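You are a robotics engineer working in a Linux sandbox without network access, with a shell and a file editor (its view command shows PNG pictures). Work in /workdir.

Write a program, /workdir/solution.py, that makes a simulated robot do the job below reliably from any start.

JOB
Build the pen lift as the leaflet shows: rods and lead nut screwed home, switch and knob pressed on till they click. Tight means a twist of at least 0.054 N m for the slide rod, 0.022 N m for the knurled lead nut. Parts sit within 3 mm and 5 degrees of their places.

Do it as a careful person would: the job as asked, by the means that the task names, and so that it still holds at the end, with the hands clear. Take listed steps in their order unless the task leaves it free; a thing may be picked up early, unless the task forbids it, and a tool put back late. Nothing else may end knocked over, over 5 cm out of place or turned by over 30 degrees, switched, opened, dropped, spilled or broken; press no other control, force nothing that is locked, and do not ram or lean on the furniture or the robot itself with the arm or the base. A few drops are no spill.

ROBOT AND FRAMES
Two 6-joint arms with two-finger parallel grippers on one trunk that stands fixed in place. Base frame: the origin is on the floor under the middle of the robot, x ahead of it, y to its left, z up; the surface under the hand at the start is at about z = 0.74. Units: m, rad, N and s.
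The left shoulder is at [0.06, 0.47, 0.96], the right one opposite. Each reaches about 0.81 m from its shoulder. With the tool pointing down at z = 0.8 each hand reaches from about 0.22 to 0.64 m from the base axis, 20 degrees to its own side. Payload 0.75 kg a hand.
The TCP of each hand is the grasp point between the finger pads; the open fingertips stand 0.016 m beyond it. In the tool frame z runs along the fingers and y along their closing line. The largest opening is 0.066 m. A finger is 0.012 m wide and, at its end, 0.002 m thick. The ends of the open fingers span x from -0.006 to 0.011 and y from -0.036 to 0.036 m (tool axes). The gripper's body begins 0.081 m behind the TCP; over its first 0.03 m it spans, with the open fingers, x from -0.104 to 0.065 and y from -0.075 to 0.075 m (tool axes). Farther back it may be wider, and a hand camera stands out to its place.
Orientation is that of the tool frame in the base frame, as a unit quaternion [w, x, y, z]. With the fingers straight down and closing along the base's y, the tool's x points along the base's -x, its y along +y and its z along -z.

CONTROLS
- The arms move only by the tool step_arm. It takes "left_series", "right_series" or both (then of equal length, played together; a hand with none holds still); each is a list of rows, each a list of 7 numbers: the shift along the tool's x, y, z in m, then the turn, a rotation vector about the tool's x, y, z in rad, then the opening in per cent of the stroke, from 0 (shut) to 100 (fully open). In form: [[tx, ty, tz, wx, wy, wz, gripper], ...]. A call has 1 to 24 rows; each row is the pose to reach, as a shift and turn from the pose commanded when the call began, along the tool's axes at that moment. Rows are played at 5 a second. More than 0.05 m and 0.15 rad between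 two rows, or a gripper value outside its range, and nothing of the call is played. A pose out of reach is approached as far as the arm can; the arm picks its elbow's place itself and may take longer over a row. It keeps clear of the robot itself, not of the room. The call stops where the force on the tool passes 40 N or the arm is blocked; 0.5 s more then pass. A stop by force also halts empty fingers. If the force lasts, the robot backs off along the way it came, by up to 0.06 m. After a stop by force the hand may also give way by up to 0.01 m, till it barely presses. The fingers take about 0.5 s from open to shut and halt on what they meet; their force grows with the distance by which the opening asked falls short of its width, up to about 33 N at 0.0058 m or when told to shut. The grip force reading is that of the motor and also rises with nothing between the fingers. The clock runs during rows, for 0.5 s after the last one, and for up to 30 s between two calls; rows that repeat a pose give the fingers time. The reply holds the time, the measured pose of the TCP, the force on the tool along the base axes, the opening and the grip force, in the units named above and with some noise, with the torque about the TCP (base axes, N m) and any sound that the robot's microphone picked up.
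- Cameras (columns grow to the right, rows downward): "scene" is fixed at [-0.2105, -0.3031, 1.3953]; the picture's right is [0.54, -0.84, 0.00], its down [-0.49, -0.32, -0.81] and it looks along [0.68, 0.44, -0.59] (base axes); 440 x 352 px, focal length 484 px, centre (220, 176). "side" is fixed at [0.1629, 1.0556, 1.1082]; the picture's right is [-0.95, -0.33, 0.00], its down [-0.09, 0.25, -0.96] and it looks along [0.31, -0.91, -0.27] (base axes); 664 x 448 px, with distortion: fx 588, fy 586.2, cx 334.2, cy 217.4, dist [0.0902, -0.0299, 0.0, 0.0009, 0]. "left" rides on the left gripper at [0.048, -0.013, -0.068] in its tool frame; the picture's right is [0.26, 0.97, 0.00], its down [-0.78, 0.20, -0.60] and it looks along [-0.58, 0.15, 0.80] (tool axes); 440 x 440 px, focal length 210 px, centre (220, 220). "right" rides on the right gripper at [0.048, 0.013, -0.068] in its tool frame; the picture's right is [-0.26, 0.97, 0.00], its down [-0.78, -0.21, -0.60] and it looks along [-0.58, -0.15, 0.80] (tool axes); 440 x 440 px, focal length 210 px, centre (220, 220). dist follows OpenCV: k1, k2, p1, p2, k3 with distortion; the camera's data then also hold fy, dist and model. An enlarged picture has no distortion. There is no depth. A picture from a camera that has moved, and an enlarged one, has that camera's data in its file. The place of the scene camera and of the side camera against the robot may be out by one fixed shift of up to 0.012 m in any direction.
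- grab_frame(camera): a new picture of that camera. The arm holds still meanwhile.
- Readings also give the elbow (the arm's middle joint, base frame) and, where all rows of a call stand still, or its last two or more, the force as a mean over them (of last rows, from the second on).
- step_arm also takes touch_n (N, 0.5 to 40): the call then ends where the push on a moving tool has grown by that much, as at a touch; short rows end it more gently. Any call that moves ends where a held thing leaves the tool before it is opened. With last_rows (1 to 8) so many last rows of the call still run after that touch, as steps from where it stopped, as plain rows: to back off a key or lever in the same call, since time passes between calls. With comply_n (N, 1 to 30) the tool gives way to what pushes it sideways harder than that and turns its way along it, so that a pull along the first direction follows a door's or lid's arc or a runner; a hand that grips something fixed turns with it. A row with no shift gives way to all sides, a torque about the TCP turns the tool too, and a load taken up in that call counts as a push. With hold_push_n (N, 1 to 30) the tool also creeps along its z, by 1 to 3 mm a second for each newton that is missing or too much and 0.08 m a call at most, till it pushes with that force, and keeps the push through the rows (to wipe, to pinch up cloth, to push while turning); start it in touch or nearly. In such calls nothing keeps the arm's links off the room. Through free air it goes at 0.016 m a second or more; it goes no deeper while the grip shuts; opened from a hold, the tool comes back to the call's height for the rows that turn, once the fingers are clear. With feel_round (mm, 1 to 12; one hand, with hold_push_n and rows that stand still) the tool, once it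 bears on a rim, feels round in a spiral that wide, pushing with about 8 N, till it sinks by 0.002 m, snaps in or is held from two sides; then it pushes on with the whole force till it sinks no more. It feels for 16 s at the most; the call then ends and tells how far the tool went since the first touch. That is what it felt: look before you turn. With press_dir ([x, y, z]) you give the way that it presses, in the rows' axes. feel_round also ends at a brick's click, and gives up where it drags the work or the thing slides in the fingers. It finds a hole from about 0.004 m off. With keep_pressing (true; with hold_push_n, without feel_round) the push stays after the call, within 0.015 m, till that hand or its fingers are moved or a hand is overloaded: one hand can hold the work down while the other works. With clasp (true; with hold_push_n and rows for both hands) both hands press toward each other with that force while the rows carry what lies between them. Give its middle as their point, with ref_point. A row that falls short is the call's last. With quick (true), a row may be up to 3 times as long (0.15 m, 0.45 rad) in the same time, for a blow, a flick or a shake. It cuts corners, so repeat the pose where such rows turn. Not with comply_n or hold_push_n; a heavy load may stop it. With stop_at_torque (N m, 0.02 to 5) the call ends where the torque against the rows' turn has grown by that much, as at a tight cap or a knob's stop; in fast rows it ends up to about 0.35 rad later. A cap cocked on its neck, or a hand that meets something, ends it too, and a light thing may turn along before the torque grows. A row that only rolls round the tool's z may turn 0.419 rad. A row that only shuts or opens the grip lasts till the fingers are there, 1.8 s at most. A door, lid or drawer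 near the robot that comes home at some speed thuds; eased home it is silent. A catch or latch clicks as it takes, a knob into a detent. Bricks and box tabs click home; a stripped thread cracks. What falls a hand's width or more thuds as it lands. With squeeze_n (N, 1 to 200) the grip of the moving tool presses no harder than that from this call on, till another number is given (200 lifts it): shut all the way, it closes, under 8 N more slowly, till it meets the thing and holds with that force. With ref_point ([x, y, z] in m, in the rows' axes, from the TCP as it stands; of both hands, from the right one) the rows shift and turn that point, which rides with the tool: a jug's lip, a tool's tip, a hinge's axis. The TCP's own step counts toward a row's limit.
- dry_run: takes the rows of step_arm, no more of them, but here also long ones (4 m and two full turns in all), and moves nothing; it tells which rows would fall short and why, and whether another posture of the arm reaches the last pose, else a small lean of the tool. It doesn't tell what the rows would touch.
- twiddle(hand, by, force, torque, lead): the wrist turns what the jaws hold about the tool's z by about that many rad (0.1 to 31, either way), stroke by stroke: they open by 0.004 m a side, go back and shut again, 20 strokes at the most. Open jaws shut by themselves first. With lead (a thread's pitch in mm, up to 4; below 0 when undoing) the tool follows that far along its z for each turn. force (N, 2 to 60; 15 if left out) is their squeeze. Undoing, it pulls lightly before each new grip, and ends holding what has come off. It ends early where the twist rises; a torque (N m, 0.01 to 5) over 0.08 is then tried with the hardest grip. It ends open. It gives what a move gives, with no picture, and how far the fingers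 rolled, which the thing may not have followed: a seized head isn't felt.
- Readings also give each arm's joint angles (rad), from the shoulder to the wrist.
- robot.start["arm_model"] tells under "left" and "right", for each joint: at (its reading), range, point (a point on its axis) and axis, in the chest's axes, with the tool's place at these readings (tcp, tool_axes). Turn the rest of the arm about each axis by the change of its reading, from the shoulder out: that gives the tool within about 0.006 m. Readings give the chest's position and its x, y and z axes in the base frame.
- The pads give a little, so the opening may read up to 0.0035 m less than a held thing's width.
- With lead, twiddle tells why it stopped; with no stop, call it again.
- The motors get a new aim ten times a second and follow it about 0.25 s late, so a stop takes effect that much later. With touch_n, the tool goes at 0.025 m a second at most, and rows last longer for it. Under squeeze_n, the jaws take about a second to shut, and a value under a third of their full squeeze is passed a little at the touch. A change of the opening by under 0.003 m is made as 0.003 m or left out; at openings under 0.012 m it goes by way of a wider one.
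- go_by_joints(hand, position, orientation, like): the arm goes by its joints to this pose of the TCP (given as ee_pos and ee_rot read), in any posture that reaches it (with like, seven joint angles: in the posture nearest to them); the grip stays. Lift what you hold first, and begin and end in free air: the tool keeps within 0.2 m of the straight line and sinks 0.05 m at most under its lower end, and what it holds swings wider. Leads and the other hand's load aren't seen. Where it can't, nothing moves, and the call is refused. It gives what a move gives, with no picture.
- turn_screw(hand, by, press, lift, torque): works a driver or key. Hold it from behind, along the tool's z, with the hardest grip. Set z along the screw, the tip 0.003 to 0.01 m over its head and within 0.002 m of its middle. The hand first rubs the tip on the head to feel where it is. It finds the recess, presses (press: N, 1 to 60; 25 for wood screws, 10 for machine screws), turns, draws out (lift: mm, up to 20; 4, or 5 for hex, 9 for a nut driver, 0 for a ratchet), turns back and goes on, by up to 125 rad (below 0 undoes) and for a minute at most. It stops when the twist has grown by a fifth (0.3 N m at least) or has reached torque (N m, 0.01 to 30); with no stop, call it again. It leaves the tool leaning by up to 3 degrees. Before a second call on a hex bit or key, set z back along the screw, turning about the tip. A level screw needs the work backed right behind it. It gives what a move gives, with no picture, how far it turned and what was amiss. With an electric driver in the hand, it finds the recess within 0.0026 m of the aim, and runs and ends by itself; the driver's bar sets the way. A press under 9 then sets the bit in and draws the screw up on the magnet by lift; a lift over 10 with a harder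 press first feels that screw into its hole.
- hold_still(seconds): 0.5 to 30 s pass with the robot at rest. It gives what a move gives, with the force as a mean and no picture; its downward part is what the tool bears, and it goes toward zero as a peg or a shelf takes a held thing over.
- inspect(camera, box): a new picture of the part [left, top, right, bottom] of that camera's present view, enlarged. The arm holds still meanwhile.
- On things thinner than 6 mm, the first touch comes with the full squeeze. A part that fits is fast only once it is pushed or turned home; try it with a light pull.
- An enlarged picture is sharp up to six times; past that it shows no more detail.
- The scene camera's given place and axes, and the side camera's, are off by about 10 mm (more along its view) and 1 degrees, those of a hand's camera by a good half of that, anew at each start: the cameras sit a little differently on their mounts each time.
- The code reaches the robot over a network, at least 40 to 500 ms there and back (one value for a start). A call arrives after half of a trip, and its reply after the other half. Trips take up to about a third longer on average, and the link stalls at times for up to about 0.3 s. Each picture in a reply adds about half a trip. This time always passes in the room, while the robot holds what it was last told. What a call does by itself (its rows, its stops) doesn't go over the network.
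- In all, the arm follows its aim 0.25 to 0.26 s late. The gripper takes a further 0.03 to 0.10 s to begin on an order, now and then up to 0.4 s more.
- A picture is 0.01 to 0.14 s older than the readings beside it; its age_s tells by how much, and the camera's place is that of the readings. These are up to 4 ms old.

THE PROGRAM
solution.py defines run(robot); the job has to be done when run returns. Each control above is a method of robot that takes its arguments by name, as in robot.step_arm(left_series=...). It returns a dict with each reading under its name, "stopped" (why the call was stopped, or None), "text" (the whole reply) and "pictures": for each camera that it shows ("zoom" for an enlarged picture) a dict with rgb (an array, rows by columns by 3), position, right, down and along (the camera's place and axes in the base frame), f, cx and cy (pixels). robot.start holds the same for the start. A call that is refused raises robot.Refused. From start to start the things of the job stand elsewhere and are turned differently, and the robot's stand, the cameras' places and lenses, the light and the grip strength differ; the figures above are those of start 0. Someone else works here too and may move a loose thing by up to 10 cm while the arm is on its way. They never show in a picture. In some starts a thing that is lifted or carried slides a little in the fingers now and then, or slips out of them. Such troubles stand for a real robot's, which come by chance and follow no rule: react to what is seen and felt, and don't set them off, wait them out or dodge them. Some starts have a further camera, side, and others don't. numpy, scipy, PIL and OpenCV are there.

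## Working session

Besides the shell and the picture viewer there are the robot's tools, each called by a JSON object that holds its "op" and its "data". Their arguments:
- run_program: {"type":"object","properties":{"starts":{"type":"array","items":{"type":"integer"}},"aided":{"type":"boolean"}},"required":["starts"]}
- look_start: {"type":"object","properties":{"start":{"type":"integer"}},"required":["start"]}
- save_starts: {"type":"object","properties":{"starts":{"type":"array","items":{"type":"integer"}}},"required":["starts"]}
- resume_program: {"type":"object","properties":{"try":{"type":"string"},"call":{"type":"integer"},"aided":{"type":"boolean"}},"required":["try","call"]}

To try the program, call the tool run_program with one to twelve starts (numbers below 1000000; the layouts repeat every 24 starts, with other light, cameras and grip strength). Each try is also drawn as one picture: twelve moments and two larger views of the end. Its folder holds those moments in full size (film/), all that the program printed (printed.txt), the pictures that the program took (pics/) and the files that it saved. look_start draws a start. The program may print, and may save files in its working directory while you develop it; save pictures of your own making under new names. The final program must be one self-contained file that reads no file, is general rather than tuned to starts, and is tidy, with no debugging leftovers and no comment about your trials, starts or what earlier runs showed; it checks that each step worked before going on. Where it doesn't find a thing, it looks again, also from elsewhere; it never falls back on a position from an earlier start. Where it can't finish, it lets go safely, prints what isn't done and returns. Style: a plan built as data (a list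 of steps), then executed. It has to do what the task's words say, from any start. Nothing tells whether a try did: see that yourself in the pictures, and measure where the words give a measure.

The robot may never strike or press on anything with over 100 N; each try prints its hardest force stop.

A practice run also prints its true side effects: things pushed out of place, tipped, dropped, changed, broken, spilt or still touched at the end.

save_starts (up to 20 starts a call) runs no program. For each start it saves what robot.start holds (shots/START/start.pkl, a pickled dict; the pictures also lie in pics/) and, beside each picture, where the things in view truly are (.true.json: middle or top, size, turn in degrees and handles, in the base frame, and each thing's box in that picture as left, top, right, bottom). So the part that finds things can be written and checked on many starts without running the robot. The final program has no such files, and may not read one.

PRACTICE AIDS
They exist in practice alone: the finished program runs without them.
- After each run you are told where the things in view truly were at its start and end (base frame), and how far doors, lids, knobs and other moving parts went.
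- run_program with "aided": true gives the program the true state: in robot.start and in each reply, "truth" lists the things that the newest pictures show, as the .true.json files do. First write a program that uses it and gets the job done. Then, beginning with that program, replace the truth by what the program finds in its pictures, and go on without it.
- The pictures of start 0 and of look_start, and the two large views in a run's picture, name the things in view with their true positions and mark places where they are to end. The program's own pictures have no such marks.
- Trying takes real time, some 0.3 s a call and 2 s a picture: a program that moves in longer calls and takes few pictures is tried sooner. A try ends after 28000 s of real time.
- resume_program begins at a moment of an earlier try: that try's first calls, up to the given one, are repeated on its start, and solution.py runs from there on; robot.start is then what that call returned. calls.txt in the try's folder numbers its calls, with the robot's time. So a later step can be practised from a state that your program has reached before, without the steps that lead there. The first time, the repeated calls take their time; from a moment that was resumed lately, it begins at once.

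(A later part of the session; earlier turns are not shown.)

```bash
cd /workdir && cat src/h_plan.py src/m_build.py | head -c 29000
```

```text
# ---------------------------------------------------------------- the plan

class Step:
    """One part's way into the pen lift. Heights are those of its underside over the table, in mm.

    It meets the shaft or hole that guides it at the first of the `entries`; the others are further
    heights at which it may catch. `finish` is how it is made fast, `pitch` how far the hand may lean
    (degrees), and `fall` how far it may slide down by itself after the fingers have opened.
    """

    def __init__(self, number, kind, x, y, z, entries, finish="release", pitch=30, fall=0, lead=0, squeeze=35):
        self.number, self.kind, self.finish = number, kind, finish
        self.seat = frame(np.array([x, ROD_Y + y, z]) * MM)
        self.entries = (np.array(entries) - z) * MM
        self.pitch, self.fall, self.lead, self.squeeze = np.radians(pitch), fall * MM, lead * MM, squeeze


THREAD_TURNS = 6
PLAN = [
    Step(2, MOTOR, 0, 0, 14, [21.4]),
    Step(3, ROD, ROD_X, 0, 22, [28.5], "screw", pitch=0, lead=1),
    Step(3, ROD, -ROD_X, 0, 22, [28.5], "screw", pitch=0, lead=1),
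    Step(4, SLEEVE, ROD_X, 0, 30, [145, 135], fall=35),
    Step(4, SLEEVE, -ROD_X, 0, 30, [145, 135], fall=35),
    Step(5, CARRIAGE, 0, 0, 64, [168, 145, 135, 118], fall=20),
    Step(6, BUSH, ROD_X, 0, 68, [145, 135, 80]),
    Step(6, BUSH, -ROD_X, 0, 68, [145, 135, 80]),
    Step(7, NUT, 0, 0, 80, [168, 118, 87.5], "screw", pitch=0, lead=1.25, squeeze=15),
    Step(7, SWITCH, SEAT_X, 0, 80, [83.5], "snap", pitch=10),
    Step(8, BUMPER, ROD_X, 0, 97, [145, 135], fall=5),
    Step(8, BUMPER, -ROD_X, 0, 97, [145, 135], fall=5),
    Step(9, BRIDGE, 0, 0, 135, [168, 145], pitch=20),
    Step(10, BEARING, 0, 0, 142, [168, 147], pitch=20, fall=6),
    Step(11, KNOB, 0, 0, 157.5, [168], "press", pitch=10),
    Step(12, PEN, 0, PEN_Y, 18, [80, 68]),
    Step(13, WEIGHT, 0, PEN_Y, 86, [126], fall=20),
]


# ---------------------------------------------------------------- taking parts up and setting them down

class Handler(Surveyor):
    def __init__(self, robot):
        super().__init__(robot)
        self.fitting = None
        self.mishaps = Trouble, robot.Refused, ValueError, LookupError, cv2.error

    def pick(self, grasp):
        arm, thing, kind = grasp.arm, grasp.thing, grasp.thing.kind
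        log("== pick", kind.name, arm.hand, "cost", grasp.cost, "lean", np.degrees(lean_of(grasp.hold)), "tilt", np.degrees(tilt_of(thing.pose)))  #D
        self.travel(arm, grasp.hover, grasp.opening)
        view = arm.look_at(apply(thing.pose, kind.shape.skin), 12 * MM)
        lies_flat = abs(np.sin(2 * tilt_of(thing.pose))) < 0.01 and kind.name not in HOLDERS
        doubt = spread(4, 0.5, 3, 0.5) if lies_flat else spread(4, 2, 3, 0.5)
        guesses = leanings(thing.pose) if kind.name in HOLDERS and tilt_of(thing.pose) < 0.2 else [thing.pose]
        fit = best_fit([view], kind.shape, guesses, doubt, screens=self.bench.solids(thing))
        show("hover " + kind.name, view, kind.shape, fit, thing.pose)  #D
        if fit.support < 0.3:
            self.bench.missed.append(thing)
            raise Trouble(f"the {kind.name} is not where it was", thing)
        if kind is ROD and is_reversed([view], fit.pose, self.bench.solids(thing)):
            thing.pose = plainest(kind, end_for_end(kind, fit.pose))
            raise Trouble(f"the {kind.name} is the other way round")
        thing.pose, goal = fit.pose, fit.pose @ inv(grasp.hold)
        if kind.folds == 0 and tilt_of(fit.pose) < 0.05:
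            goal = shifted(grasp.pose, apply(goal, PADS) - apply(grasp.pose, PADS))
        arm.settle(shifted(goal, grasp.up * (grasp.over + 6 * MM)), within=1.5 * MM, tries=2)
        arm.settle(goal, within=0.8 * MM, tries=3)
        miss = apply(goal, PADS) - apply(arm.pose, PADS)  #D
        arm.grip(0)
        log("gripped", miss / MM, arm.width / MM, arm.reply[arm.hand + "_finger_force"])  #D
        if abs(arm.width + 1.3 * MM - grasp.width) > 2.5 * MM:
            raise Trouble(f"the {kind.name} is not between the fingers", thing)
        arm.load, thing.width, thing.is_fast = thing, arm.width, False
        thing.hold = thing.first_hold = grasp.squared(inv(arm.pose) @ thing.pose)
        if kind is not BASE:
            self.withdraw(arm, 55 * MM if kind.name in HOLDERS else HOVER)
            self.check_hold(arm, 0.0)
            self.bench.emptied.append(thing.pose[:3, 3])
        return arm

    @staticmethod
    def sees_hold(arm, inertia=0.08):
        """Measures how the part sits in the fingers; a change counts if it fits the picture better by `inertia`."""
        thing, kind = arm.load, arm.load.kind
        if arm.width < 3 * MM:
            raise Trouble(f"the {kind.name} has slipped out of the fingers", thing)
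        doubt = np.r_[np.array([3, 0.15, 3]) * MM, np.radians([1, 5, 2 if kind.folds else 0.5])]
        skin, pivot = apply(thing.hold, kind.shape.skin), apply(inv(thing.hold), PADS)
        far = [0, -5, 5, 10] + [20] * (kind.height > 0.1)
        for reach, tips, slides in ((4, (0, -0.06, 0.06, -0.15, 0.15), [0]), (10, np.r_[0:7, -6:0] * 0.1, far)):
            view = arm.look_at(apply(arm.pose, skin[skin[:, 2] > -0.02]), (reach + 3) * MM).seen_from(arm.mount)
            guesses = [nudged(thing.hold, np.r_[0, 0, z * MM, 0, a, 0], PADS) for a in tips for z in slides]
            fit = best_fit([uncover(view, skin)], kind.shape, guesses, doubt, reach * MM, (), pivot, reach, 0.5 * MM)
            same = Fit([view], kind.shape, thing.hold, doubt / 1000, reach=MM, pivot=pivot)
            fit = same if same.support > fit.support - inertia else fit
            show("held " + kind.name, view, kind.shape, fit, thing.hold)  #D
            if fit.support > (0.4 if reach == 4 else 0.25):
                thing.hold = fit.pose
                return True
        return False

    def check_hold(self, arm, inertia=0.08):
        if not self.sees_hold(arm, inertia):
            raise Trouble(f"the {arm.load.kind.name} does not sit well in the fingers", arm.load)

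    @staticmethod
    def withdraw(arm, height):
        """Lifts the hand straight up, as far towards this height as it reaches."""
        if not arm.aim_known:
            arm.restate_aim()
        for pose in (shifted(arm.pose, EZ * h) for h in np.arange(height, 0, -4 * MM)):
            if arm.joints_for(pose, 0.993) is not None:
                return arm.glide(pose, step=7 * MM)

    @staticmethod
    def let_go(arm, gap=9 * MM):
        arm.grip(max(arm.width, arm.load.width if arm.load else 0) + gap, squeeze_n=200)
        if arm.load:
            arm.load.hold = arm.load = None

    def sighting_pose(self, arm, entry, target):
        """A pose near the entry from which the camera sees the target past the held part."""
        shape, radius = arm.load.kind.shape, (24 if arm.load.kind is MOTOR else 9) * MM
        ring = target + radius * np.array([heading(a * np.pi / 4) for a in range(8)])
        best = np.inf, shifted(entry, EZ * 10 * MM)
        offsets = [d * heading(a) + EZ * 0.016 for d in (0.015, 0.03, 0.045) for a in np.arange(12) * np.pi / 6]
        for pose in [shifted(entry, offset) for offset in offsets + [EZ * 0.016, EZ * 0.035]]:
            way = [blend(pose, shifted(entry, EZ * 10 * MM), s) for s in np.linspace(0, 0.9, 7)]
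            room = self.bench.room(arm, way, arm.width)
            if room is None:
                continue
            held, lens = pose @ arm.load.hold, arm.lens(pose)
            hidden = np.any([other.hides(apply(inv(at), lens.pose[:3, 3]), apply(inv(at), ring + EZ * 3 * MM), MM)
                             for other, at in ((shape, held), (self.bench.assembly(), self.bench.base.pose))], 0)
            swept = np.vstack([balls_at(at @ arm.load.hold, shape.skin) for at in way])
            room = min(room, self.bench.gaps(swept, far=0.015).min() - 2 * MM)
            cost = (10 * np.mean(hidden | ~lens.shows(lens.project(ring), 20)) + 3 * tightness(room) + 20 * (room < MM)
                    + norm((pose - entry)[:3, 3]) / 0.03 + 2 * angle_between(lens.pose[:3, 3] - target, EZ))
            best = (cost, pose) if cost < best[0] else best
        return best[1]

    def line_up(self, arm, shape, pose, place, entry):
        """Brings the held part near the entry to its place on a shape; returns the tool's pose with the part there."""
        thing, seat = arm.load, inv(pose) @ place
        mouth = seat[:3, 3] + EZ * entry
        self.travel(arm, self.sighting_pose(arm, shifted(place @ inv(thing.hold), EZ * entry), apply(pose, mouth)))
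        self.check_hold(arm)
        held = [(thing.kind.shape, arm.pose @ thing.hold)]
        if thing.kind.folds:
            view = arm.look_at(apply(pose, shape.skin), 8 * MM)
            fit = best_fit([view], shape, [pose], spread(3, 0.01, 1, 0.5), 6 * MM, held)
            show("whole", view, shape, fit, pose)  #D
            pose = fit.pose if fit.support > 0.35 and fit.count > 60 else pose
        radius = (38 if thing.kind is MOTOR else 18) * MM
        for wider, enough in ((0, 0.33), (12 * MM, 0.28)):
            view, near = arm.look(apply(pose, mouth), radius + wider), shape.near(mouth, radius + 2 * wider)
            doubt = spread(2 + wider / 3 / MM, 0.01, 0.3, 0.05)
            fit = best_fit([view], near, [pose], doubt, 6 * MM + wider, held, mouth, cell=0.35 * MM)
            show("mouth " + thing.kind.name, view, near, fit, pose)  #D
            if fit.support > enough:
                return fit.pose @ seat @ inv(thing.hold)
        raise Trouble(f"the place for the {thing.kind.name} is not to be seen")

    @staticmethod
    def height(arm, home):
        """How far the held part still is above its place."""
        return ((arm.pose - home) @ arm.load.hold)[2, 3]

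    def enter(self, arm, home, entry, depth):
        """Lowers the part past a height at which it may catch, feeling round with a light push if it does."""
        tip = arm.load.hold[:3, 3]  #D
        if self.height(arm, home) > entry + 6 * MM:
            arm.glide(shifted(home, EZ * (entry + 4 * MM)), False, 7 * MM)
        arm.glide(shifted(home, EZ * (entry - 1.5 * MM)), False, 2 * MM, push=2.0)
        log("entered", entry / MM, (apply(arm.pose, tip) - apply(home, tip) - EZ * entry) / MM)  #D
        for radius in (2.5 * MM, 4 * MM):
            if self.height(arm, home) > entry - depth:
                self.wiggle(arm, home, radius)
                log("wiggled", (apply(arm.pose, tip) - apply(home, tip) - EZ * entry) / MM)  #D
        if self.height(arm, home) > entry - depth:
            raise Trouble(f"the {arm.load.kind.name} does not go in")

    def wiggle(self, arm, home, radius):
        centre = shifted(home, EZ * (self.height(arm, home) - 1.5 * MM))
        tip = apply(centre, arm.load.hold[:3, 3])
        twist = 10 * radius * (arm.load.kind in (MOTOR, SWITCH)) + 4 * radius * (arm.load.kind is BRIDGE)
        spiral = [nudged(centre, np.r_[radius * s * heading(18 * s), EZ * twist * np.sin(29 * s)], tip)
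                  for s in np.linspace(0.1, 1, 19)]
        arm.follow([arm.reach(pose) for pose in spiral + [centre]], False, arm.push)

    def slide_in(self, arm, home, entries, ends_on_thread=False):
        if len(entries) and self.height(arm, home) > entries[0]:
            arm.settle(shifted(home, EZ * (entries[0] + 5 * MM)), arm.load.hold[:3, 3], 0.7 * MM, 5)
            log("over entry", (((home - arm.pose) @ arm.load.hold)[:3, 3] + EZ * (entries[0] + 5 * MM)) / MM)  #D
        for entry in entries:
            if self.height(arm, home) > entry - 2.5 * MM:
                self.enter(arm, home, entry, (-3.5 if ends_on_thread and entry == entries[-1] else 2.5) * MM)

    def put_down(self, arm):
        """Sets the held part down at a good place or, failing that, where it was taken up."""
        thing, bench = arm.load, self.bench
        way = way_down(bench, arm, thing, thing.hold, arm.width, self.left, thorough=True)
        rest = way[1] if way else thing.pose @ inv(thing.first_hold) @ thing.hold
        log("put down", way and way[0], rest[:3, 3] / MM)  #D
        if thing.kind.name in HOLDERS and rest[2, 2] > 0.9:
            depth = (35.4 if thing.kind is ROD else 42.5) * MM
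            home = self.line_up(arm, *bench.fixtures[0], rest, depth)
            self.slide_in(arm, home, [depth, depth - 7 * MM, depth - 11 * MM])
        else:
            self.travel(arm, shifted(rest @ inv(thing.hold), EZ * 0.02))
            self.sees_hold(arm)
            home = rest @ inv(thing.hold)
        arm.glide(home, False, 5 * MM, push=1.0)
        thing.pose = plainest(thing.kind, shifted(rest, ((arm.pose - home) @ thing.hold)[:3, 3] * [1, 1, 0]))
        bench.emptied = [place for place in bench.emptied if norm(place - thing.pose[:3, 3]) > 0.025]
        self.let_go(arm, 12 * MM)
        self.withdraw(arm, max(HOVER, thing.pose[2, 3] + thing.kind.height - arm.pose[2, 3] + 0.025))

    def choose(self, things, step=None):
        """A grasp of one of these parts or, failing that, of a loose part that is in the way."""
        bench = self.bench
        grasp = best_grasp(bench, self.arms, [t for t in things if not any(o.covers(t) for o in bench.loose())], step)
        movable = [o for o in bench.loose() if o.kind.name not in HOLDERS or tilt_of(o.pose) > 0.5]
        neighbours = sorted((o.distance(t.middle), i) for t in things for i, o in enumerate(movable) if o is not t)
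        for other in [movable[i] for distance, i in neighbours[:4] if distance < 0.12]:
            if grasp is None and best_grasp(bench, self.arms, [t for t in things if t is not other], step, other):
                grasp = best_grasp(bench, self.arms, [other])
        grasp = grasp or best_grasp(bench, self.arms, things, step)
        if grasp is None:
            self.drag_out(things[0])
            raise Trouble(f"there was no room to take the {things[0].kind.name}", things[0])
        return grasp

    def drag_out(self, thing):
        way = way_out(self.bench, self.arms, thing)
        log("drag out", thing.kind.name, way and (way[0].hand, way[1][:3, 2], (way[2] - way[1])[:3, 3] / MM))  #D
        if way:
            arm, start, end = way
            self.travel(arm, shifted(end, EZ * HOVER), 0)
            arm.glide(shifted(end, EZ * 7 * MM))
            arm.settle(shifted(start, EZ * 7 * MM), within=1.5 * MM, tries=2)
            for pose in (start, end):
                arm.glide(pose, False, 3 * MM, push=2 + 3 * thing.kind.weight)
            self.withdraw(arm, HOVER)

    def free_hand(self, arm):
        """Lifts a hand clear, with its part if that is loose; returns a part that has fallen out of it."""
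        bench, thing = self.bench, arm.load
        if thing and arm.width > 3 * MM and thing is not bench.base and not thing.turns:
            over_base = bench.base.distance(apply(arm.pose, PADS) * [1, 1, 0] + EZ * bench.level) < 0.01
            self.withdraw(arm, bench.level + (0.18 if over_base else 0.07) - (arm.pose @ thing.hold)[2, 3])
            self.fitting = None
            return None
        if thing and thing is not bench.base and not self.fitting:
            thing.pose = arm.pose @ thing.hold
            bench.emptied, bench.fallen = [], [np.r_[thing.middle[:2], bench.level]]
        if arm.opening == 0 or thing:
            self.let_go(arm)
        if arm.pose[2, 3] < bench.level + 0.2:
            self.withdraw(arm, 0.06)
        return None if self.fitting else thing

    def recover(self, trouble):
        """Brings both hands up again, and looks for whatever is no longer where it was."""
        bench = self.bench
        lost = {trouble.thing, *[self.free_hand(arm) for arm in self.arms]} - {None, bench.base}
        for arm in self.laden():
            arm.load.troubles += 1
            if arm.load.troubles % 3:
                return
            self.put_down(arm)
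        bench.things = [t for t in bench.things if t not in lost]
        for thing in lost:
            self.look_for(thing.kind, np.r_[thing.middle[:2], bench.level])
        if bench.base and not lost:
            self.find_base()

    def laden(self):
        return [arm for arm in self.arms if arm.load]

    def attempt(self, action, *arguments, tries=24):
        """Repeats an action until it reports that it is done, putting things right after each trouble."""
        trouble = None
        for _ in range(tries):
            try:
                if trouble:
                    self.recover(trouble)
                    trouble = None
                if action(*arguments):
                    return
            except self.mishaps as error:
                print(f"Trying again: {error}.")
                fail(); peek(self, self.left.pose[:3, 3], 0.1, ("scene",))  #D
                trouble = error if isinstance(error, Trouble) else Trouble(str(error))
        raise GivingUp(trouble or "it takes too many moves")

    def finish(self):
        """Sets down whatever is still held, and takes both hands clear."""
        for arm in self.arms:
            for action in (self.free_hand, self.put_down, self.park):
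                try:
                    if arm.load or action != self.put_down:
                        action(arm)
                except self.mishaps as error:
                    print(f"While clearing away: {error}.")


# ---------------------------------------------------------------- building

class Builder(Handler):
    def prepare(self):
        """Uncovers hidden parts, clears the ground round the pen lift, and draws the base within reach."""
        bench = self.bench
        for arm in self.laden():
            self.put_down(arm)
        for cover in bench.loose(BRIDGE) + bench.loose(CARRIAGE):
            under = [thing for thing in bench.loose() if cover.covers(thing)]
            if not cover.moved and (under or any(bench.lacks(step.kind) for step in PLAN)):
                place = cover.middle
                self.put_down(self.pick(self.choose([cover])))
                cover.moved = norm(cover.middle - place) > 0.01
                bench.things = [thing for thing in bench.things if thing not in under]
                self.search(self.overview(place))
                return False
        goal = working_place(bench, self.left)
        way = np.vstack([apply(blend(bench.base.pose, goal, s), BASE.shape.skin) for s in np.linspace(0, 1, 5)])
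        bench.planned = [(bench.assembly(PLAN), goal)]
        moves = norm(goal - bench.base.pose) > 0.005
        for thing in bench.loose():
            if thing.kind.name in HOLDERS or thing.moved or norm(thing.middle - goal[:3, 3]) > 0.2:
                continue
            in_the_way = moves and thing.kind.shape.distance(apply(inv(thing.pose), way)).min() < 0.008
            with bench.as_planned():
                grasp = best_grasp(bench, self.arms, [thing])
            if in_the_way or thing.kind is not MOTOR and (grasp is None or grasp.cost > 3.5):
                thing.moved = True
                grasp = self.choose([thing])
                thing.moved, grasp.thing.moved = grasp.thing.moved, True
                self.put_down(self.pick(grasp))
                return False
        if moves:
            self.slide_base(goal)
        self.find_base()
        return True

    def slide_base(self, goal):
        bench = self.bench
        grasps = [g for arm in self.arms for g in grasps_of(arm, bench.base)
                  if arm.joints_for(goal @ inv(g.hold)) is not None and g.is_free(bench)]
        if not grasps:
            raise Trouble("there is no room to take the base")
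        arm = self.pick(min(grasps, key=lambda g: g.cost + 25 * max(g.arm.kin.stretch(g.pose) - 0.85, 0)))
        end = goal @ inv(bench.base.hold)
        for pose, lift in ((arm.pose, 5 * MM), (end, 5 * MM), (end, 0)):
            arm.glide(shifted(pose, EZ * lift), False, 4 * MM)
        bench.bare |= BASE.shape.distance(apply(inv(bench.base.pose), table_grid(bench.CELL, bench.level))
                                          .reshape(-1, 3)).reshape(bench.bare.shape) < 0.012
        bench.move_base(goal)
        self.let_go(arm)
        self.withdraw(arm, HOVER)

    def fit_part(self, step):
        """One move of a part towards its place; True once it is there and fast."""
        bench = self.bench
        if self.fitting:
            return self.check_fit(step, *self.fitting)
        if not self.laden():
            if not bench.loose(step.kind):
                self.look_for(step.kind)
            if not bench.loose(step.kind):
                raise GivingUp(f"no {step.kind.name} is to be found")
            self.pick(self.choose(bench.loose(step.kind), step))
        arm = self.laden()[0]
        thing = arm.load
        is_ready = arm is self.left and thing.kind is step.kind and arm.width > thing.width - 2.5 * MM
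        way = is_ready and way_in(bench, arm, step, thing.hold, arm.width)
        if way:
            _, seat, fall = way
            home = self.line_up(arm, bench.assembly(), bench.base.pose, bench.base.pose @ seat, step.entries[0])
            self.fitting = thing, seat, fall
            self.drive_home(arm, home, step, fall)
        else:
            self.put_down(arm)
        return False

    def drive_home(self, arm, home, step, fall):
        thing = arm.load
        arm.clicked, thing.is_fast = thing.is_fast, step.finish == "release"
        entries = step.entries[step.entries > fall] - fall
        thing.is_fast = getattr(self, step.finish)(arm, shifted(home, EZ * fall), entries, step)
        thing.attempts += 1
        self.withdraw(arm, 0.045)

    def check_fit(self, step, thing, seat, fall):
        """Looks whether the part is home; takes hold of it again if it isn't."""
        arm, bench = self.left, self.bench
        thing.pose = bench.base.pose @ seat
        seen = self.height_in_place(thing, seat, step.entries[0])
        if seen is None:
            self.fitting = None
            raise Trouble(f"the {step.kind.name} is not in its place", thing)
        height, view = seen
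        if height < -5 * MM:
            raise Trouble(f"the {step.kind.name} sits too low")
        if thing.kind is MOTOR and label_shares([tint(view)], thing.pose)[0] < 0.3:
            if not turn_to_label(thing, [view] + self.close_ups([thing])):
                self.fitting = None
                return False
        if height < 2.2 * MM and (thing.is_fast or thing.attempts > (1 if step.lead else 3)):
            if not thing.is_fast:
                print(f"The {step.kind.name} looks home, but could not be felt or heard to be fast.")
            thing.seat, self.fitting = seat, None
            bench.move_base(bench.base.pose)
            return True
        log("again", height / MM, thing.is_fast)  #D
        thing.pose = shifted(bench.base.pose @ seat, EZ * height)
        home = bench.base.pose @ seat @ inv(thing.first_hold)
        self.travel(arm, shifted(home, EZ * (max(step.entries[0], height + 0.03) + 0.01)), thing.width + 12 * MM)
        arm.settle(shifted(home, EZ * max(height, fall)), within=MM, tries=2)
        arm.grip(0)
        if abs(arm.width - thing.width) > 2.5 * MM:
            raise Trouble(f"the {step.kind.name} is not between the fingers")
        arm.load, thing.hold = thing, inv(arm.pose) @ thing.pose
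        if thing.turns:
            thing.turns = float(np.clip(THREAD_TURNS - (height - 0.5 * MM) / step.lead, 0, thing.turns))
        self.drive_home(arm, shifted(arm.pose, -EZ * height), step, fall)
        return False

    def release(self, arm, home, entries, step):
        """Slides the part down as far as the hand has room, and lets go."""
        self.slide_in(arm, home, entries)
        arm.glide(home, False, 5 * MM, push=1.5)
        log("down", ((arm.pose - home) @ arm.load.hold)[:3, 3] / MM)  #D
        if self.height(arm, home) > 3 * MM:
            self.wiggle(arm, home, 2.5 * MM)
            arm.glide(home, False, 5 * MM, push=1.5)
            log("down again", ((arm.pose - home) @ arm.load.hold)[:3, 3] / MM)  #D
        self.let_go(arm)
        return True

    def screw(self, arm, home, entries, step):
        """Turns the part down its thread, the last of the way in short strokes, till the fingers slip round it."""
        thing, side = arm.load, arm.kin.side
        if not thing.turns:
            self.slide_in(arm, home, entries, ends_on_thread=True)
        place, angle, height = home @ thing.hold, arm.reach(home)[5], self.height(arm, home)
        short, twists = 7 * MM / thing.width, []

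        def pose_at(roll, h):
            return place @ frame(EZ * h, turn(-EZ * side * (roll - angle))) @ inv(thing.hold)

        def rolls_within(by):
            """The wrist's angles over a turn by this much, as far as its range and the room allow."""
            end = np.clip(arm.q[5] + side * by, -2.9, 2.9)
            rolls = np.linspace(arm.q[5], end, 2 + int(abs(end - arm.q[5]) / 0.12))
            rooms = [self.bench.room(arm, [pose_at(roll, height + 4 * MM)], arm.width) for roll in rolls[1:]]
            return rolls[:1 + [room is None or room < -1.5 * MM for room in rooms + [None]].index(True)]

        def sweep(by, sink=0.0, push=0.0):
            rolls = rolls_within(by)
            turns = np.abs(rolls - rolls[0]) / (2 * np.pi)
            poses = [pose_at(roll, height - sink * n) for roll, n in zip(rolls, turns)]
            arm.follow([arm.reach(pose) for pose in poses[::-3][::-1]], False, push, quick=True)
            return turns[-1]

        if not thing.turns:
            thing.turns = 0.01
            thing.turns += sweep(6, step.lead, push=2.0)
            height = self.height(arm, home)
            if thing.kind is ROD:
                arm.glide(pose_at(arm.q[5], height + 4 * MM), False)
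                log("pulled", thing.turns, height / MM, (self.height(arm, home) - height) / MM)  #D
            if self.height(arm, home) > height + 2.9 * MM:
                height += 3 * MM
                sweep(-6)
                thing.turns = 0.0
                raise Trouble(f"the thread of the {thing.kind.name} has not caught")
        for _ in range(60):
            arm.grip(thing.width + 7 * MM, squeeze_n=200)
            stroke = max(2 * np.pi * (THREAD_TURNS - 0.2 - thing.turns), short)
            if stroke == short and not twists or np.ptp(rolls_within(stroke)) < min(stroke, 2) - 0.05:
                thing.hold = thing.hold @ frame(EZ * (apply(inv(thing.hold), PADS) - thing.kind.pinches[0][0]))
                sweep(-6)
                at = shifted(place, EZ * max(THREAD_TURNS - thing.turns, 0) * step.lead)
                place, twists = shifted(place, self.drift_of(arm, thing.kind, at)), []
                arm.settle(pose_at(arm.q[5], height), within=0.8 * MM, tries=1)
            arm.grip(0, squeeze_n=step.squeeze)
            if abs(arm.width - thing.width) > 3 * MM:
                raise Trouble(f"the {thing.kind.name} is not between the fingers")
            sink = step.lead * (thing.turns < THREAD_TURNS)
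            turns = sweep(stroke, sink)
            thing.turns, height = thing.turns + turns, height - turns * sink
            if stroke == short:
                twists.append(arm.reply[arm.hand + "_torque"][2])
            log("turned", thing.turns, ((arm.pose @ thing.hold)[:3, 3] - place[:3, 3]) / MM, arm.reply["left_torque"][2], 0.0)  #D
            is_tight = thing.turns > THREAD_TURNS + 0.4 and len(twists) >= 5 and np.mean(twists[-5:]) > 0.075
            if is_tight or thing.turns > THREAD_TURNS + 1.8:
                break
        self.let_go(arm, 7 * MM)
        return is_tight

    def drift_of(self, arm, kind, pose):
        """How far to the side of a pose on the pen lift a part is seen."""
        view = arm.look_at(apply(pose, kind.shape.skin), 7 * MM)
        screens = [(self.bench.assembly(), self.bench.base.pose)]
        fit = best_fit([view], kind.shape, [pose], spread(2, 0.3, 0.1, 0.5), 5 * MM, screens,
                       apply(inv(pose) @ arm.pose, PADS), cell=0.5 * MM)
        show("drift " + kind.name, view, kind.shape, fit, pose)  #D
        return (fit.pivot - apply(arm.pose, PADS)) * [1, 1, 0] * (fit.support > 0.4)

    def snap(self, arm, home, entries, step):
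        """Presses the part into a shallow pocket till it clicks; where it lands on the rim, tries next to it."""
        tip = arm.load.hold[:3, 3]
        for x, y in ((-0.3, 0), (-1.1, 0), (0.5, 0), (-0.3, 0.9), (-0.3, -0.9), (-1.9, 0), (1.3, 0)):
            if not arm.clicked:
                goal = aim = home @ frame([x * MM, y * MM, 0])
                arm.settle(shifted(goal, EZ * (entries[0] + 5 * MM)), tip, 0.7 * MM, 3)
                for height in (entries[0] + 3 * MM, entries[0] + MM, entries[0] - MM, 0):
                    arm.glide(shifted(aim, EZ * height), False)
                    aim = shifted(aim, 0.7 * (apply(goal, tip) - apply(arm.pose, tip)) * [1, 1, 0])
                    log("eased", x, y, (apply(arm.pose, tip) - apply(goal, ti
```

```bash
cd /workdir && cat src/h_plan.py src/m_build.py | tail -c +29001
```

```text
p)) / MM)  #D
                arm.press_until_click(shifted(goal, EZ * self.height(arm, goal)), 15)
        if not arm.clicked:
            raise Trouble(f"the {step.kind.name} does not go in")
        self.let_go(arm)
        return True

    def press(self, arm, home, entries, step):
        """Presses the part on until it clicks: first in the grip, then with the fingertips on its top."""
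        place = home @ arm.load.hold
        self.slide_in(arm, home, entries)
        arm.glide(home, False, 2 * MM, push=2.0)
        self.wiggle(arm, home, 2 * MM)
        height = self.height(arm, home)
        log("press from", height / MM)  #D
        arm.press_until_click(shifted(home, EZ * height), 12)
        self.let_go(arm)
        if not arm.clicked:
            self.withdraw(arm, 0.02)
            R = tool_axes(np.arctan2(arm.pose[0, 1], -arm.pose[1, 1]))
            top = frame(place[:3, 3] + EZ * (step.kind.height + height) - R @ PADS, R)
            arm.grip(9.5 * MM)
            arm.settle(shifted(top, EZ * 6 * MM), within=0.8 * MM)
            arm.glide(top, False, 2 * MM, push=2.0)
            arm.press_until_click(shifted(top, EZ * (arm.pose - top)[2, 3]), 27)
        return arm.clicked


def run(robot):
    builder, to_do = Builder(robot), list(PLAN)
    try:
        builder.attempt(builder.survey, tries=4)
        save(builder, "s")  #D
        builder.attempt(builder.prepare)
        for step in PLAN:
            save(builder, len(PLAN) - len(to_do))  #D
            builder.attempt(builder.fit_part, step)
            to_do.remove(step)
            print(f"Step {step.number}: the {step.kind.name} is in place.")
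    except GivingUp as error:
        print(f"Stopping: {error}. Not fitted: {', '.join(step.kind.name for step in to_do)}.")
        fail()  #D
    builder.finish()
```

```bash
cd /workdir && cat src/i_grasp.py
```

```text
# ---------------------------------------------------------------- choosing grasps

PITCHES = np.radians([0] + [side * lean for lean in (10, 20, 30, 37, 43, 47, 51, 56) for side in (1, -1)])
HOVER, DRAG = 35 * MM, 35 * MM
RELAY = 3.0


def tilt_of(pose):
    return float(np.arccos(np.clip(pose[2, 2], -1, 1)))


def end_for_end(kind, pose):
    return pose @ frame(EZ * kind.height, turn(EX * np.pi))


def plainest(kind, pose):
    """Of the poses that look alike, the one with the top highest and, for a round part, a level y axis."""
    if kind.flips and pose[2, 2] < 0:
        pose = end_for_end(kind, pose)
    if kind.folds == 0:
        pose = pose @ frame(R=turn(EZ * np.arctan2(pose[2, 1], pose[2, 0])))
    return pose


def awkwardness(arm, pose):
    """Grows as the arm gets near its full stretch or the ends of its joints."""
    q = arm.joints_for(pose, 0.997)
    stretch = arm.kin.stretch(pose)
    return max(stretch - 0.94, 0) / 0.04 + max(0.5 - q[4], 0) * 3 + 0.2 * abs(q[3]) + max(abs(q[5]) - 2.6, 0) * 3


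def tightness(room):
    return max(8 * MM - room, 0) ** 2 / (4 * MM) ** 2


class Grasp:
    """A way to take a part where it lies: the tool's pose, and the part's pose in the tool frame.

    Fingers that close `askew` (rad) to a part's flat sides swing it round where it lies.
    """

    def __init__(self, arm, thing, pose, pinch, askew, cost):
        self.arm, self.thing, self.pose, self.askew, self.cost = arm, thing, pose, askew, cost
        self.point, self.closing, self.width = pinch
        self.hold = inv(pose) @ thing.pose
        self.opening = None
        self.up = unit(EZ - pose[:3, 1] * pose[2, 1])
        self.over = apply(thing.pose, thing.kind.shape.skin)[:, 2].max() - apply(pose, PADS)[2]

    @property
    def hover(self):
        return shifted(self.pose, self.up * max(HOVER, self.over + 18 * MM))

    @cached_property
    def held(self):
        return self.squared(self.hold)

    def squared(self, hold):
        """A part's pose in the tool frame once the closing fingers have centred and squared it."""
        point = apply(hold, self.point)
        return nudged(hold, np.r_[-EY * point[1], turn_vector(swing(hold[:3, :3] @ self.closing, EY))], point)

    def swings_clear(self, bench, *skip):
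        skin = self.thing.kind.shape.skin
        upper = skin[apply(self.thing.pose, skin)[:, 2] > self.thing.middle[2]]
        swept = np.vstack([balls_at(self.pose @ blend(self.hold, self.held, s), upper) for s in (0.5, 1)])
        return bench.gaps(swept, self.thing, *skip, table=False).min() > 2 * MM

    def is_free(self, bench, *skip):
        """Settles how far the fingers open; False if they have no room."""
        if self.askew and not self.swings_clear(bench, *skip):
            return False
        way = [blend(self.pose, self.hover, s) for s in (0, 0.25, 0.6, 1)]
        for gap in np.array([8, 5, 3]) * MM + 0.015 * self.askew:
            gap = min(gap, (STROKE - self.width) / 2)
            room = bench.room(self.arm, way, self.width + 2 * gap, *skip)
            if room is None:
                return False
            if room > 0.4 * MM:
                rooms = [bench.room(self.arm, [shifted(self.pose, EZ * 5 * MM)], width, self.thing, *skip)
                         for width in (self.width, self.width + 2 * gap)]
                if None not in rooms and min(rooms) > (2.5 if gap > 4 * MM else 1) * MM:
                    self.opening = self.width + 2 * gap
                    self.cost += tightness(min(*rooms, gap + 2 * MM))
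                    return True
        return False


def grasps_at(arm, thing, pinch, askew):
    """The grasps at one pinch of a part that the arm can reach."""
    point, closing, width, extra = pinch
    across = thing.pose[:3, :3] @ closing
    slope, lever = abs(across[2]), norm((apply(thing.pose, point) - thing.middle)[:2])
    if slope > 0.5 or lever * thing.kind.weight > 0.05:
        return
    tips = apply(thing.pose, point) - EZ * 1.5 * MM * np.sin(tilt_of(thing.pose)) ** 2
    is_low = point[2] < 5 * MM or thing.kind is BASE
    lines = [(turn(EZ * yaw) @ across, 4 * slope + 8 * askew) for yaw in {askew, -askew}]
    if thing.kind.folds and 0.03 < slope < 0.27 and not askew:
        lines.append((unit(across * [1, 1, 0]), 8 * slope))
    for (y, cost), side, pitch in product(lines, (1, -1), PITCHES):
        z = unit(y * y[2] - EZ)
        R = np.c_[side * np.cross(y, z), side * y, z] @ turn(EY * pitch)
        pose = frame(tips - R @ PADS + EZ * 3 * MM * abs(np.sin(pitch)) * is_low, R)
        if arm.joints_for(pose) is not None:
            cost += extra + 2 * abs(pitch) + awkwardness(arm, pose)
            yield Grasp(arm, thing, pose, (point, side * closing, width), askew, cost)


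def grasps_of(arm, thing):
    """The grasps of a part that the arm can reach, the easiest first."""
    found = []
    for askew in (0, 0.2, 0.4, 0.6) if thing.kind.folds and thing.kind.weight < 1 else (0,):
        if all(grasp.cost > 8 * askew - 1 for grasp in found):
            found += [grasp for pinch in thing.kind.pinches for grasp in grasps_at(arm, thing, pinch, askew)]
    return sorted(found, key=lambda grasp: grasp.cost)


def lean_of(hold):
    """How far the hand leans when the part in it is upright."""
    return float(np.arccos(np.clip(-hold[2, 2], -1, 1)))


def way_in(bench, arm, step, hold, width):
    """The best turn of a held part for a step: cost, the part's pose on the base, height of release. Or None."""
    if lean_of(hold) > step.pitch + np.radians(4):
        return None
    best, count = None, step.kind.folds or 16
    for k in range(count):
        seat = step.seat @ frame(R=turn(EZ * 2 * np.pi * k / count))
        home = bench.base.pose @ seat @ inv(hold)
        top = shifted(home, EZ * (step.entries[0] + 12 * MM))
        if arm.joints_for(top) is None:
            continue
        for fall in np.linspace(0, step.fall, 1 + int(np.ceil(step.fall / 0.007))):
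            low = shifted(home, EZ * (fall + 3 * MM))
            room = bench.room(arm, [low, blend(low, top, 0.5), top], width + 8 * MM)
            if room is not None and room > 2.5 * MM:
                cost = tightness(room) + awkwardness(arm, top) + fall / 0.02 + 0.3 * abs(seat[0, :3] @ hold[0, :3])
                cost += max(arm.kin.side * arm.joints_for(top)[5] + 2.2, 0) / 2 if step.lead else 0
                if best is None or cost < best[0]:
                    best = cost, seat, fall
                if room > 8 * MM:
                    break
    return best


def landings(kind, hold):
    """A held part's poses at rest over the origin: upright, lying or upside down, as far as the hand can lean."""
    back = -hold[2, :3]
    side = unit(np.cross(hold[1, :3], EZ))
    side = (np.round(side) if kind.folds else side) * np.sign(side @ back)
    turns = [swing(up, EZ) for up in [EZ, side] + [-EZ] * (kind.height < 0.05) if up @ back > np.cos(np.radians(72))]
    return [frame(-R @ kind.middle * [1, 1, 0] - EZ * (kind.shape.skin @ R[2]).min(), R) for R in turns]


def resting_places(bench, thing, rest, fitter):
    """Places to set a part down, with a cost that is low where the fitting arm can take it up well."""
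    kind = thing.kind
    if kind.name in HOLDERS and rest[2, 2] > 0.9:
        return [(0.0, p) for p in bench.holders(kind) if bench.gap_at(p + EZ * 0.07, thing) > 0.01]
    with bench.as_planned():
        spots = bench.spots(thing)
    radius = np.linalg.norm(apply(rest, kind.shape.skin)[:, :2], axis=1).max()
    spare = spots[:, 3] - (min(0.6 * radius, 0.045) if kind.radius > 0.06 else radius)
    reach = np.linalg.norm(spots[:, :2] - fitter.kin.shoulder[:2], axis=1)
    centre = (bench.planned[0][1] if bench.planned else bench.base.pose)[:2, 3]
    from_base = np.linalg.norm(spots[:, :2] - centre, axis=1)
    away = np.linalg.norm(spots[:, :3] - thing.middle, axis=1)
    cost = (np.maximum(0.025 - spare, 0) / 0.012 + np.maximum(np.abs(reach - 0.43) - 0.1, 0) ** 2 / 0.04 ** 2
            + np.maximum(0.15 - from_base, 0) / 0.03 + away + np.maximum(0.1 - away, 0) / 0.03
            + np.maximum(0.32 - spots[:, 0], 0) / 0.04)
    return [(cost[i], spots[i, :3]) for i in np.argsort(cost) if spare[i] > 6 * MM and cost[i] < 40]


def is_handy(bench, arms, thing, pose):
    """Whether a part set down like this can be taken up so that it comes nearer to being fitted."""
    lean, arms = (0.05, arms[:1]) if pose[2, 2] > 0.9 else (np.radians(55), arms)
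    grasps = [g for arm in arms for g in grasps_of(arm, Thing(thing.kind, pose)) if lean_of(g.held) < lean]
    with bench.as_planned():
        return any(grasp.is_free(bench, thing) for grasp in grasps)


def way_down(bench, arm, thing, hold, width, fitter, thorough=False):
    """The best way to set a held part down: cost and the part's pose there. Or None."""
    ways = (way_to_rest(bench, arm, thing, hold, width, fitter, rest, check)
            for rest in landings(thing.kind, hold) for check in [True] * thorough + [False])
    return next(filter(None, ways), None)


def way_to_rest(bench, arm, thing, hold, width, fitter, rest, thorough):
    tool = rest @ inv(hold)
    turns = [frame(R=turn(EZ * a)) for a in np.arange(12) * np.pi / 6]
    wrists = np.array([apply(T @ tool, -EZ * arm.kin.hand) for T in turns]) + EZ * HOVER - arm.kin.shoulder
    skin = thing.kind.shape.skin[apply(rest, thing.kind.shape.skin)[:, 2] > 5 * MM]
    best, tried = None, []
    for cost, place in resting_places(bench, thing, rest, fitter):
        if len(tried) > 25 or best and cost > best[0]:
            break
        within = np.linalg.norm(wrists + place, axis=1) < 0.975 * (arm.kin.upper + arm.kin.fore)
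        if not within.any() or any(norm(place - other) < 0.015 for other in tried):
            continue
        tried.append(place)
        for index in np.flatnonzero(within):
            pose = shifted(turns[index] @ rest, place)
            if thing.kind is MOTOR and not bench.is_ground(apply(pose, skin)):
                continue
            low = pose @ inv(hold)
            top = shifted(low, EZ * HOVER)
            if arm.joints_for(top) is None or best and cost + awkwardness(arm, top) > best[0]:
                continue
            room = bench.room(arm, [shifted(low, EZ * 7 * MM), top], width + 10 * MM, thing)
            clear = thing.kind.name in HOLDERS or bench.gaps(balls_at(pose, skin), thing).min() > 4.5 * MM
            if room is not None and room > 4 * MM and clear:
                total = cost + awkwardness(arm, top) + tightness(room)
                if (best is None or total < best[0]) and (not thorough or is_handy(bench, [fitter, arm], thing, pose)):
                    best = total, pose
    return best and (best[0] + RELAY * (3 - 2 * rest[2, 2]), best[1])


def working_place(bench, arm):
    """The nearest pose, along a free way, at which the arm can work straight down on all of the base."""
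    start, skin = bench.base.pose, BASE.shape.skins[0]
    skin = skin[(np.abs(skin[:, :2]) > [0.08, 0.05]).any(1) & (skin[:, 2] < 0.008)]
    wrists = np.array([[ROD_X, ROD_Y, 150], [-ROD_X, ROD_Y, 150], [0, ROD_Y, 205]]) * MM + EZ * arm.kin.hand
    front = table_grid(bench.CELL, 0)[np.argmax(bench.bare.mean(1) > 0.2), 0, 0]

    def stretch(pose):
        return np.linalg.norm(apply(pose, wrists) - arm.kin.shoulder, axis=1).max() / (arm.kin.upper + arm.kin.fore)

    def cost(pose):
        return 10 * max(stretch(pose) - 0.95, 0) + norm((pose - start)[:3, 3]) + 0.1 * abs(yaw_of(inv(start) @ pose))

    def gap(pose):
        points = apply(pose, skin)
        clear = bench.gaps(balls_at(pose, skin), *bench.things, table=False).min()
        return min(clear, points[:, 0].min() - front - 0.02)

    if stretch(start) < 0.972:
        return start
    poses = [shifted(start @ frame(R=turn(EZ * yaw)), [x, y, 0]) for x in np.arange(0, -0.2, -0.01)
             for y in np.arange(-2, 6) * 0.01 for yaw in (0, -0.1, 0.1)]
    needed = min(8 * MM, gap(start) - MM)
    free = (pose for pose in sorted(poses, key=cost) if all(gap(blend(start, pose, s)) > needed for s in (1, 0.5)))
    return next(free, start)


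def way_out(bench, arms, thing):
    """An arm, and two tool poses between which its shut fingertips drag a part out of a tight spot. Or None."""
    skin = balls_at(shifted(thing.pose, EZ * 3 * MM), thing.kind.shape.skin)
    above = np.vstack([balls_at(frame(EZ * z), skin[::5]) for z in (0.01, 0.05, 0.09, 0.13)])
    points = np.unique([pinch[0] for pinch in thing.kind.pinches], axis=0)
    tops = [next(p for p in point + np.outer(np.arange(200) * MM, EZ) if thing.distance(p) > 0)
            for point in apply(thing.pose, [thing.kind.middle, *points])]

    def gaps(balls, azimuth, length):
        return bench.gaps(balls_at(frame(heading(azimuth) * length), balls), thing, far=0.1, table=False)

    def merit(azimuth):
        reach = norm((thing.middle + heading(azimuth) * DRAG - arms[0].kin.shoulder)[:2])
        return gaps(above, azimuth, DRAG).mean() - max(reach - 0.6, 0)

    needed = min(gaps(skin, 0, 0).min() - MM, 0)
    for azimuth in sorted(np.arange(24) * np.pi / 12, key=merit, reverse=True)[:18]:
        if min(gaps(skin, azimuth, DRAG * s).min() for s in (0.25, 0.5, 1)) < needed:
            continue
        for lean, top, side, roll, arm in product((0, 0.35, 0.7, 0.95), tops, (0, -0.8, 0.8), range(8), arms):
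            R = turn(heading(azimuth + side + np.pi / 2) * lean) @ tool_axes(azimuth + side + roll * np.pi / 4)
            start = frame(top - R @ PADS, R)
            end = shifted(start, heading(azimuth) * DRAG)
            way = [shifted(blend(start, end, s), EZ * z) for s in (0, 0.5, 1) for z in (0, 7 * MM)]
            if all((bench.room(arm, [pose], 0, thing) or 0) > 3 * MM for pose in way + [shifted(end, EZ * HOVER)]):
                return arm, start, end
    return None


def best_grasp(bench, arms, things, step=None, *skip):
    """The grasp that brings one of these parts nearest to being fitted; without a step, to being set aside."""
    best, least = None, np.inf
    grasps = [grasp for thing in things for arm in arms for grasp in grasps_of(arm, thing)]

    def is_direct(grasp):
        return step is not None and grasp.arm is arms[0] and lean_of(grasp.held) < step.pitch + np.radians(2)

    def at_least(grasp):
        return grasp.cost + RELAY * (0 if is_direct(grasp) else 1 if lean_of(grasp.held) < np.radians(60) else 3)

    ways = {}
    for grasp in sorted(grasps, key=at_least):
        if at_least(grasp) > least - 0.2:
            break
        alike = grasp.held[:3, 2:] if grasp.thing.kind.folds == 0 else grasp.held[:3]
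        key = grasp.arm, grasp.thing, (np.round(alike, 2) + 0.0).tobytes()
        if grasp.cost + ways.get(key, 0) > least - 0.2 or not grasp.is_free(bench, *skip):
            continue
        if key not in ways:
            way = (is_direct(grasp) and way_in(bench, grasp.arm, step, grasp.held, grasp.width)
                   or way_down(bench, grasp.arm, grasp.thing, grasp.held, grasp.width, arms[0]))
            ways[key] = way[0] if way else np.inf
        if grasp.cost + ways[key] < least:
            best, least = grasp, grasp.cost + ways[key]
    return best
```

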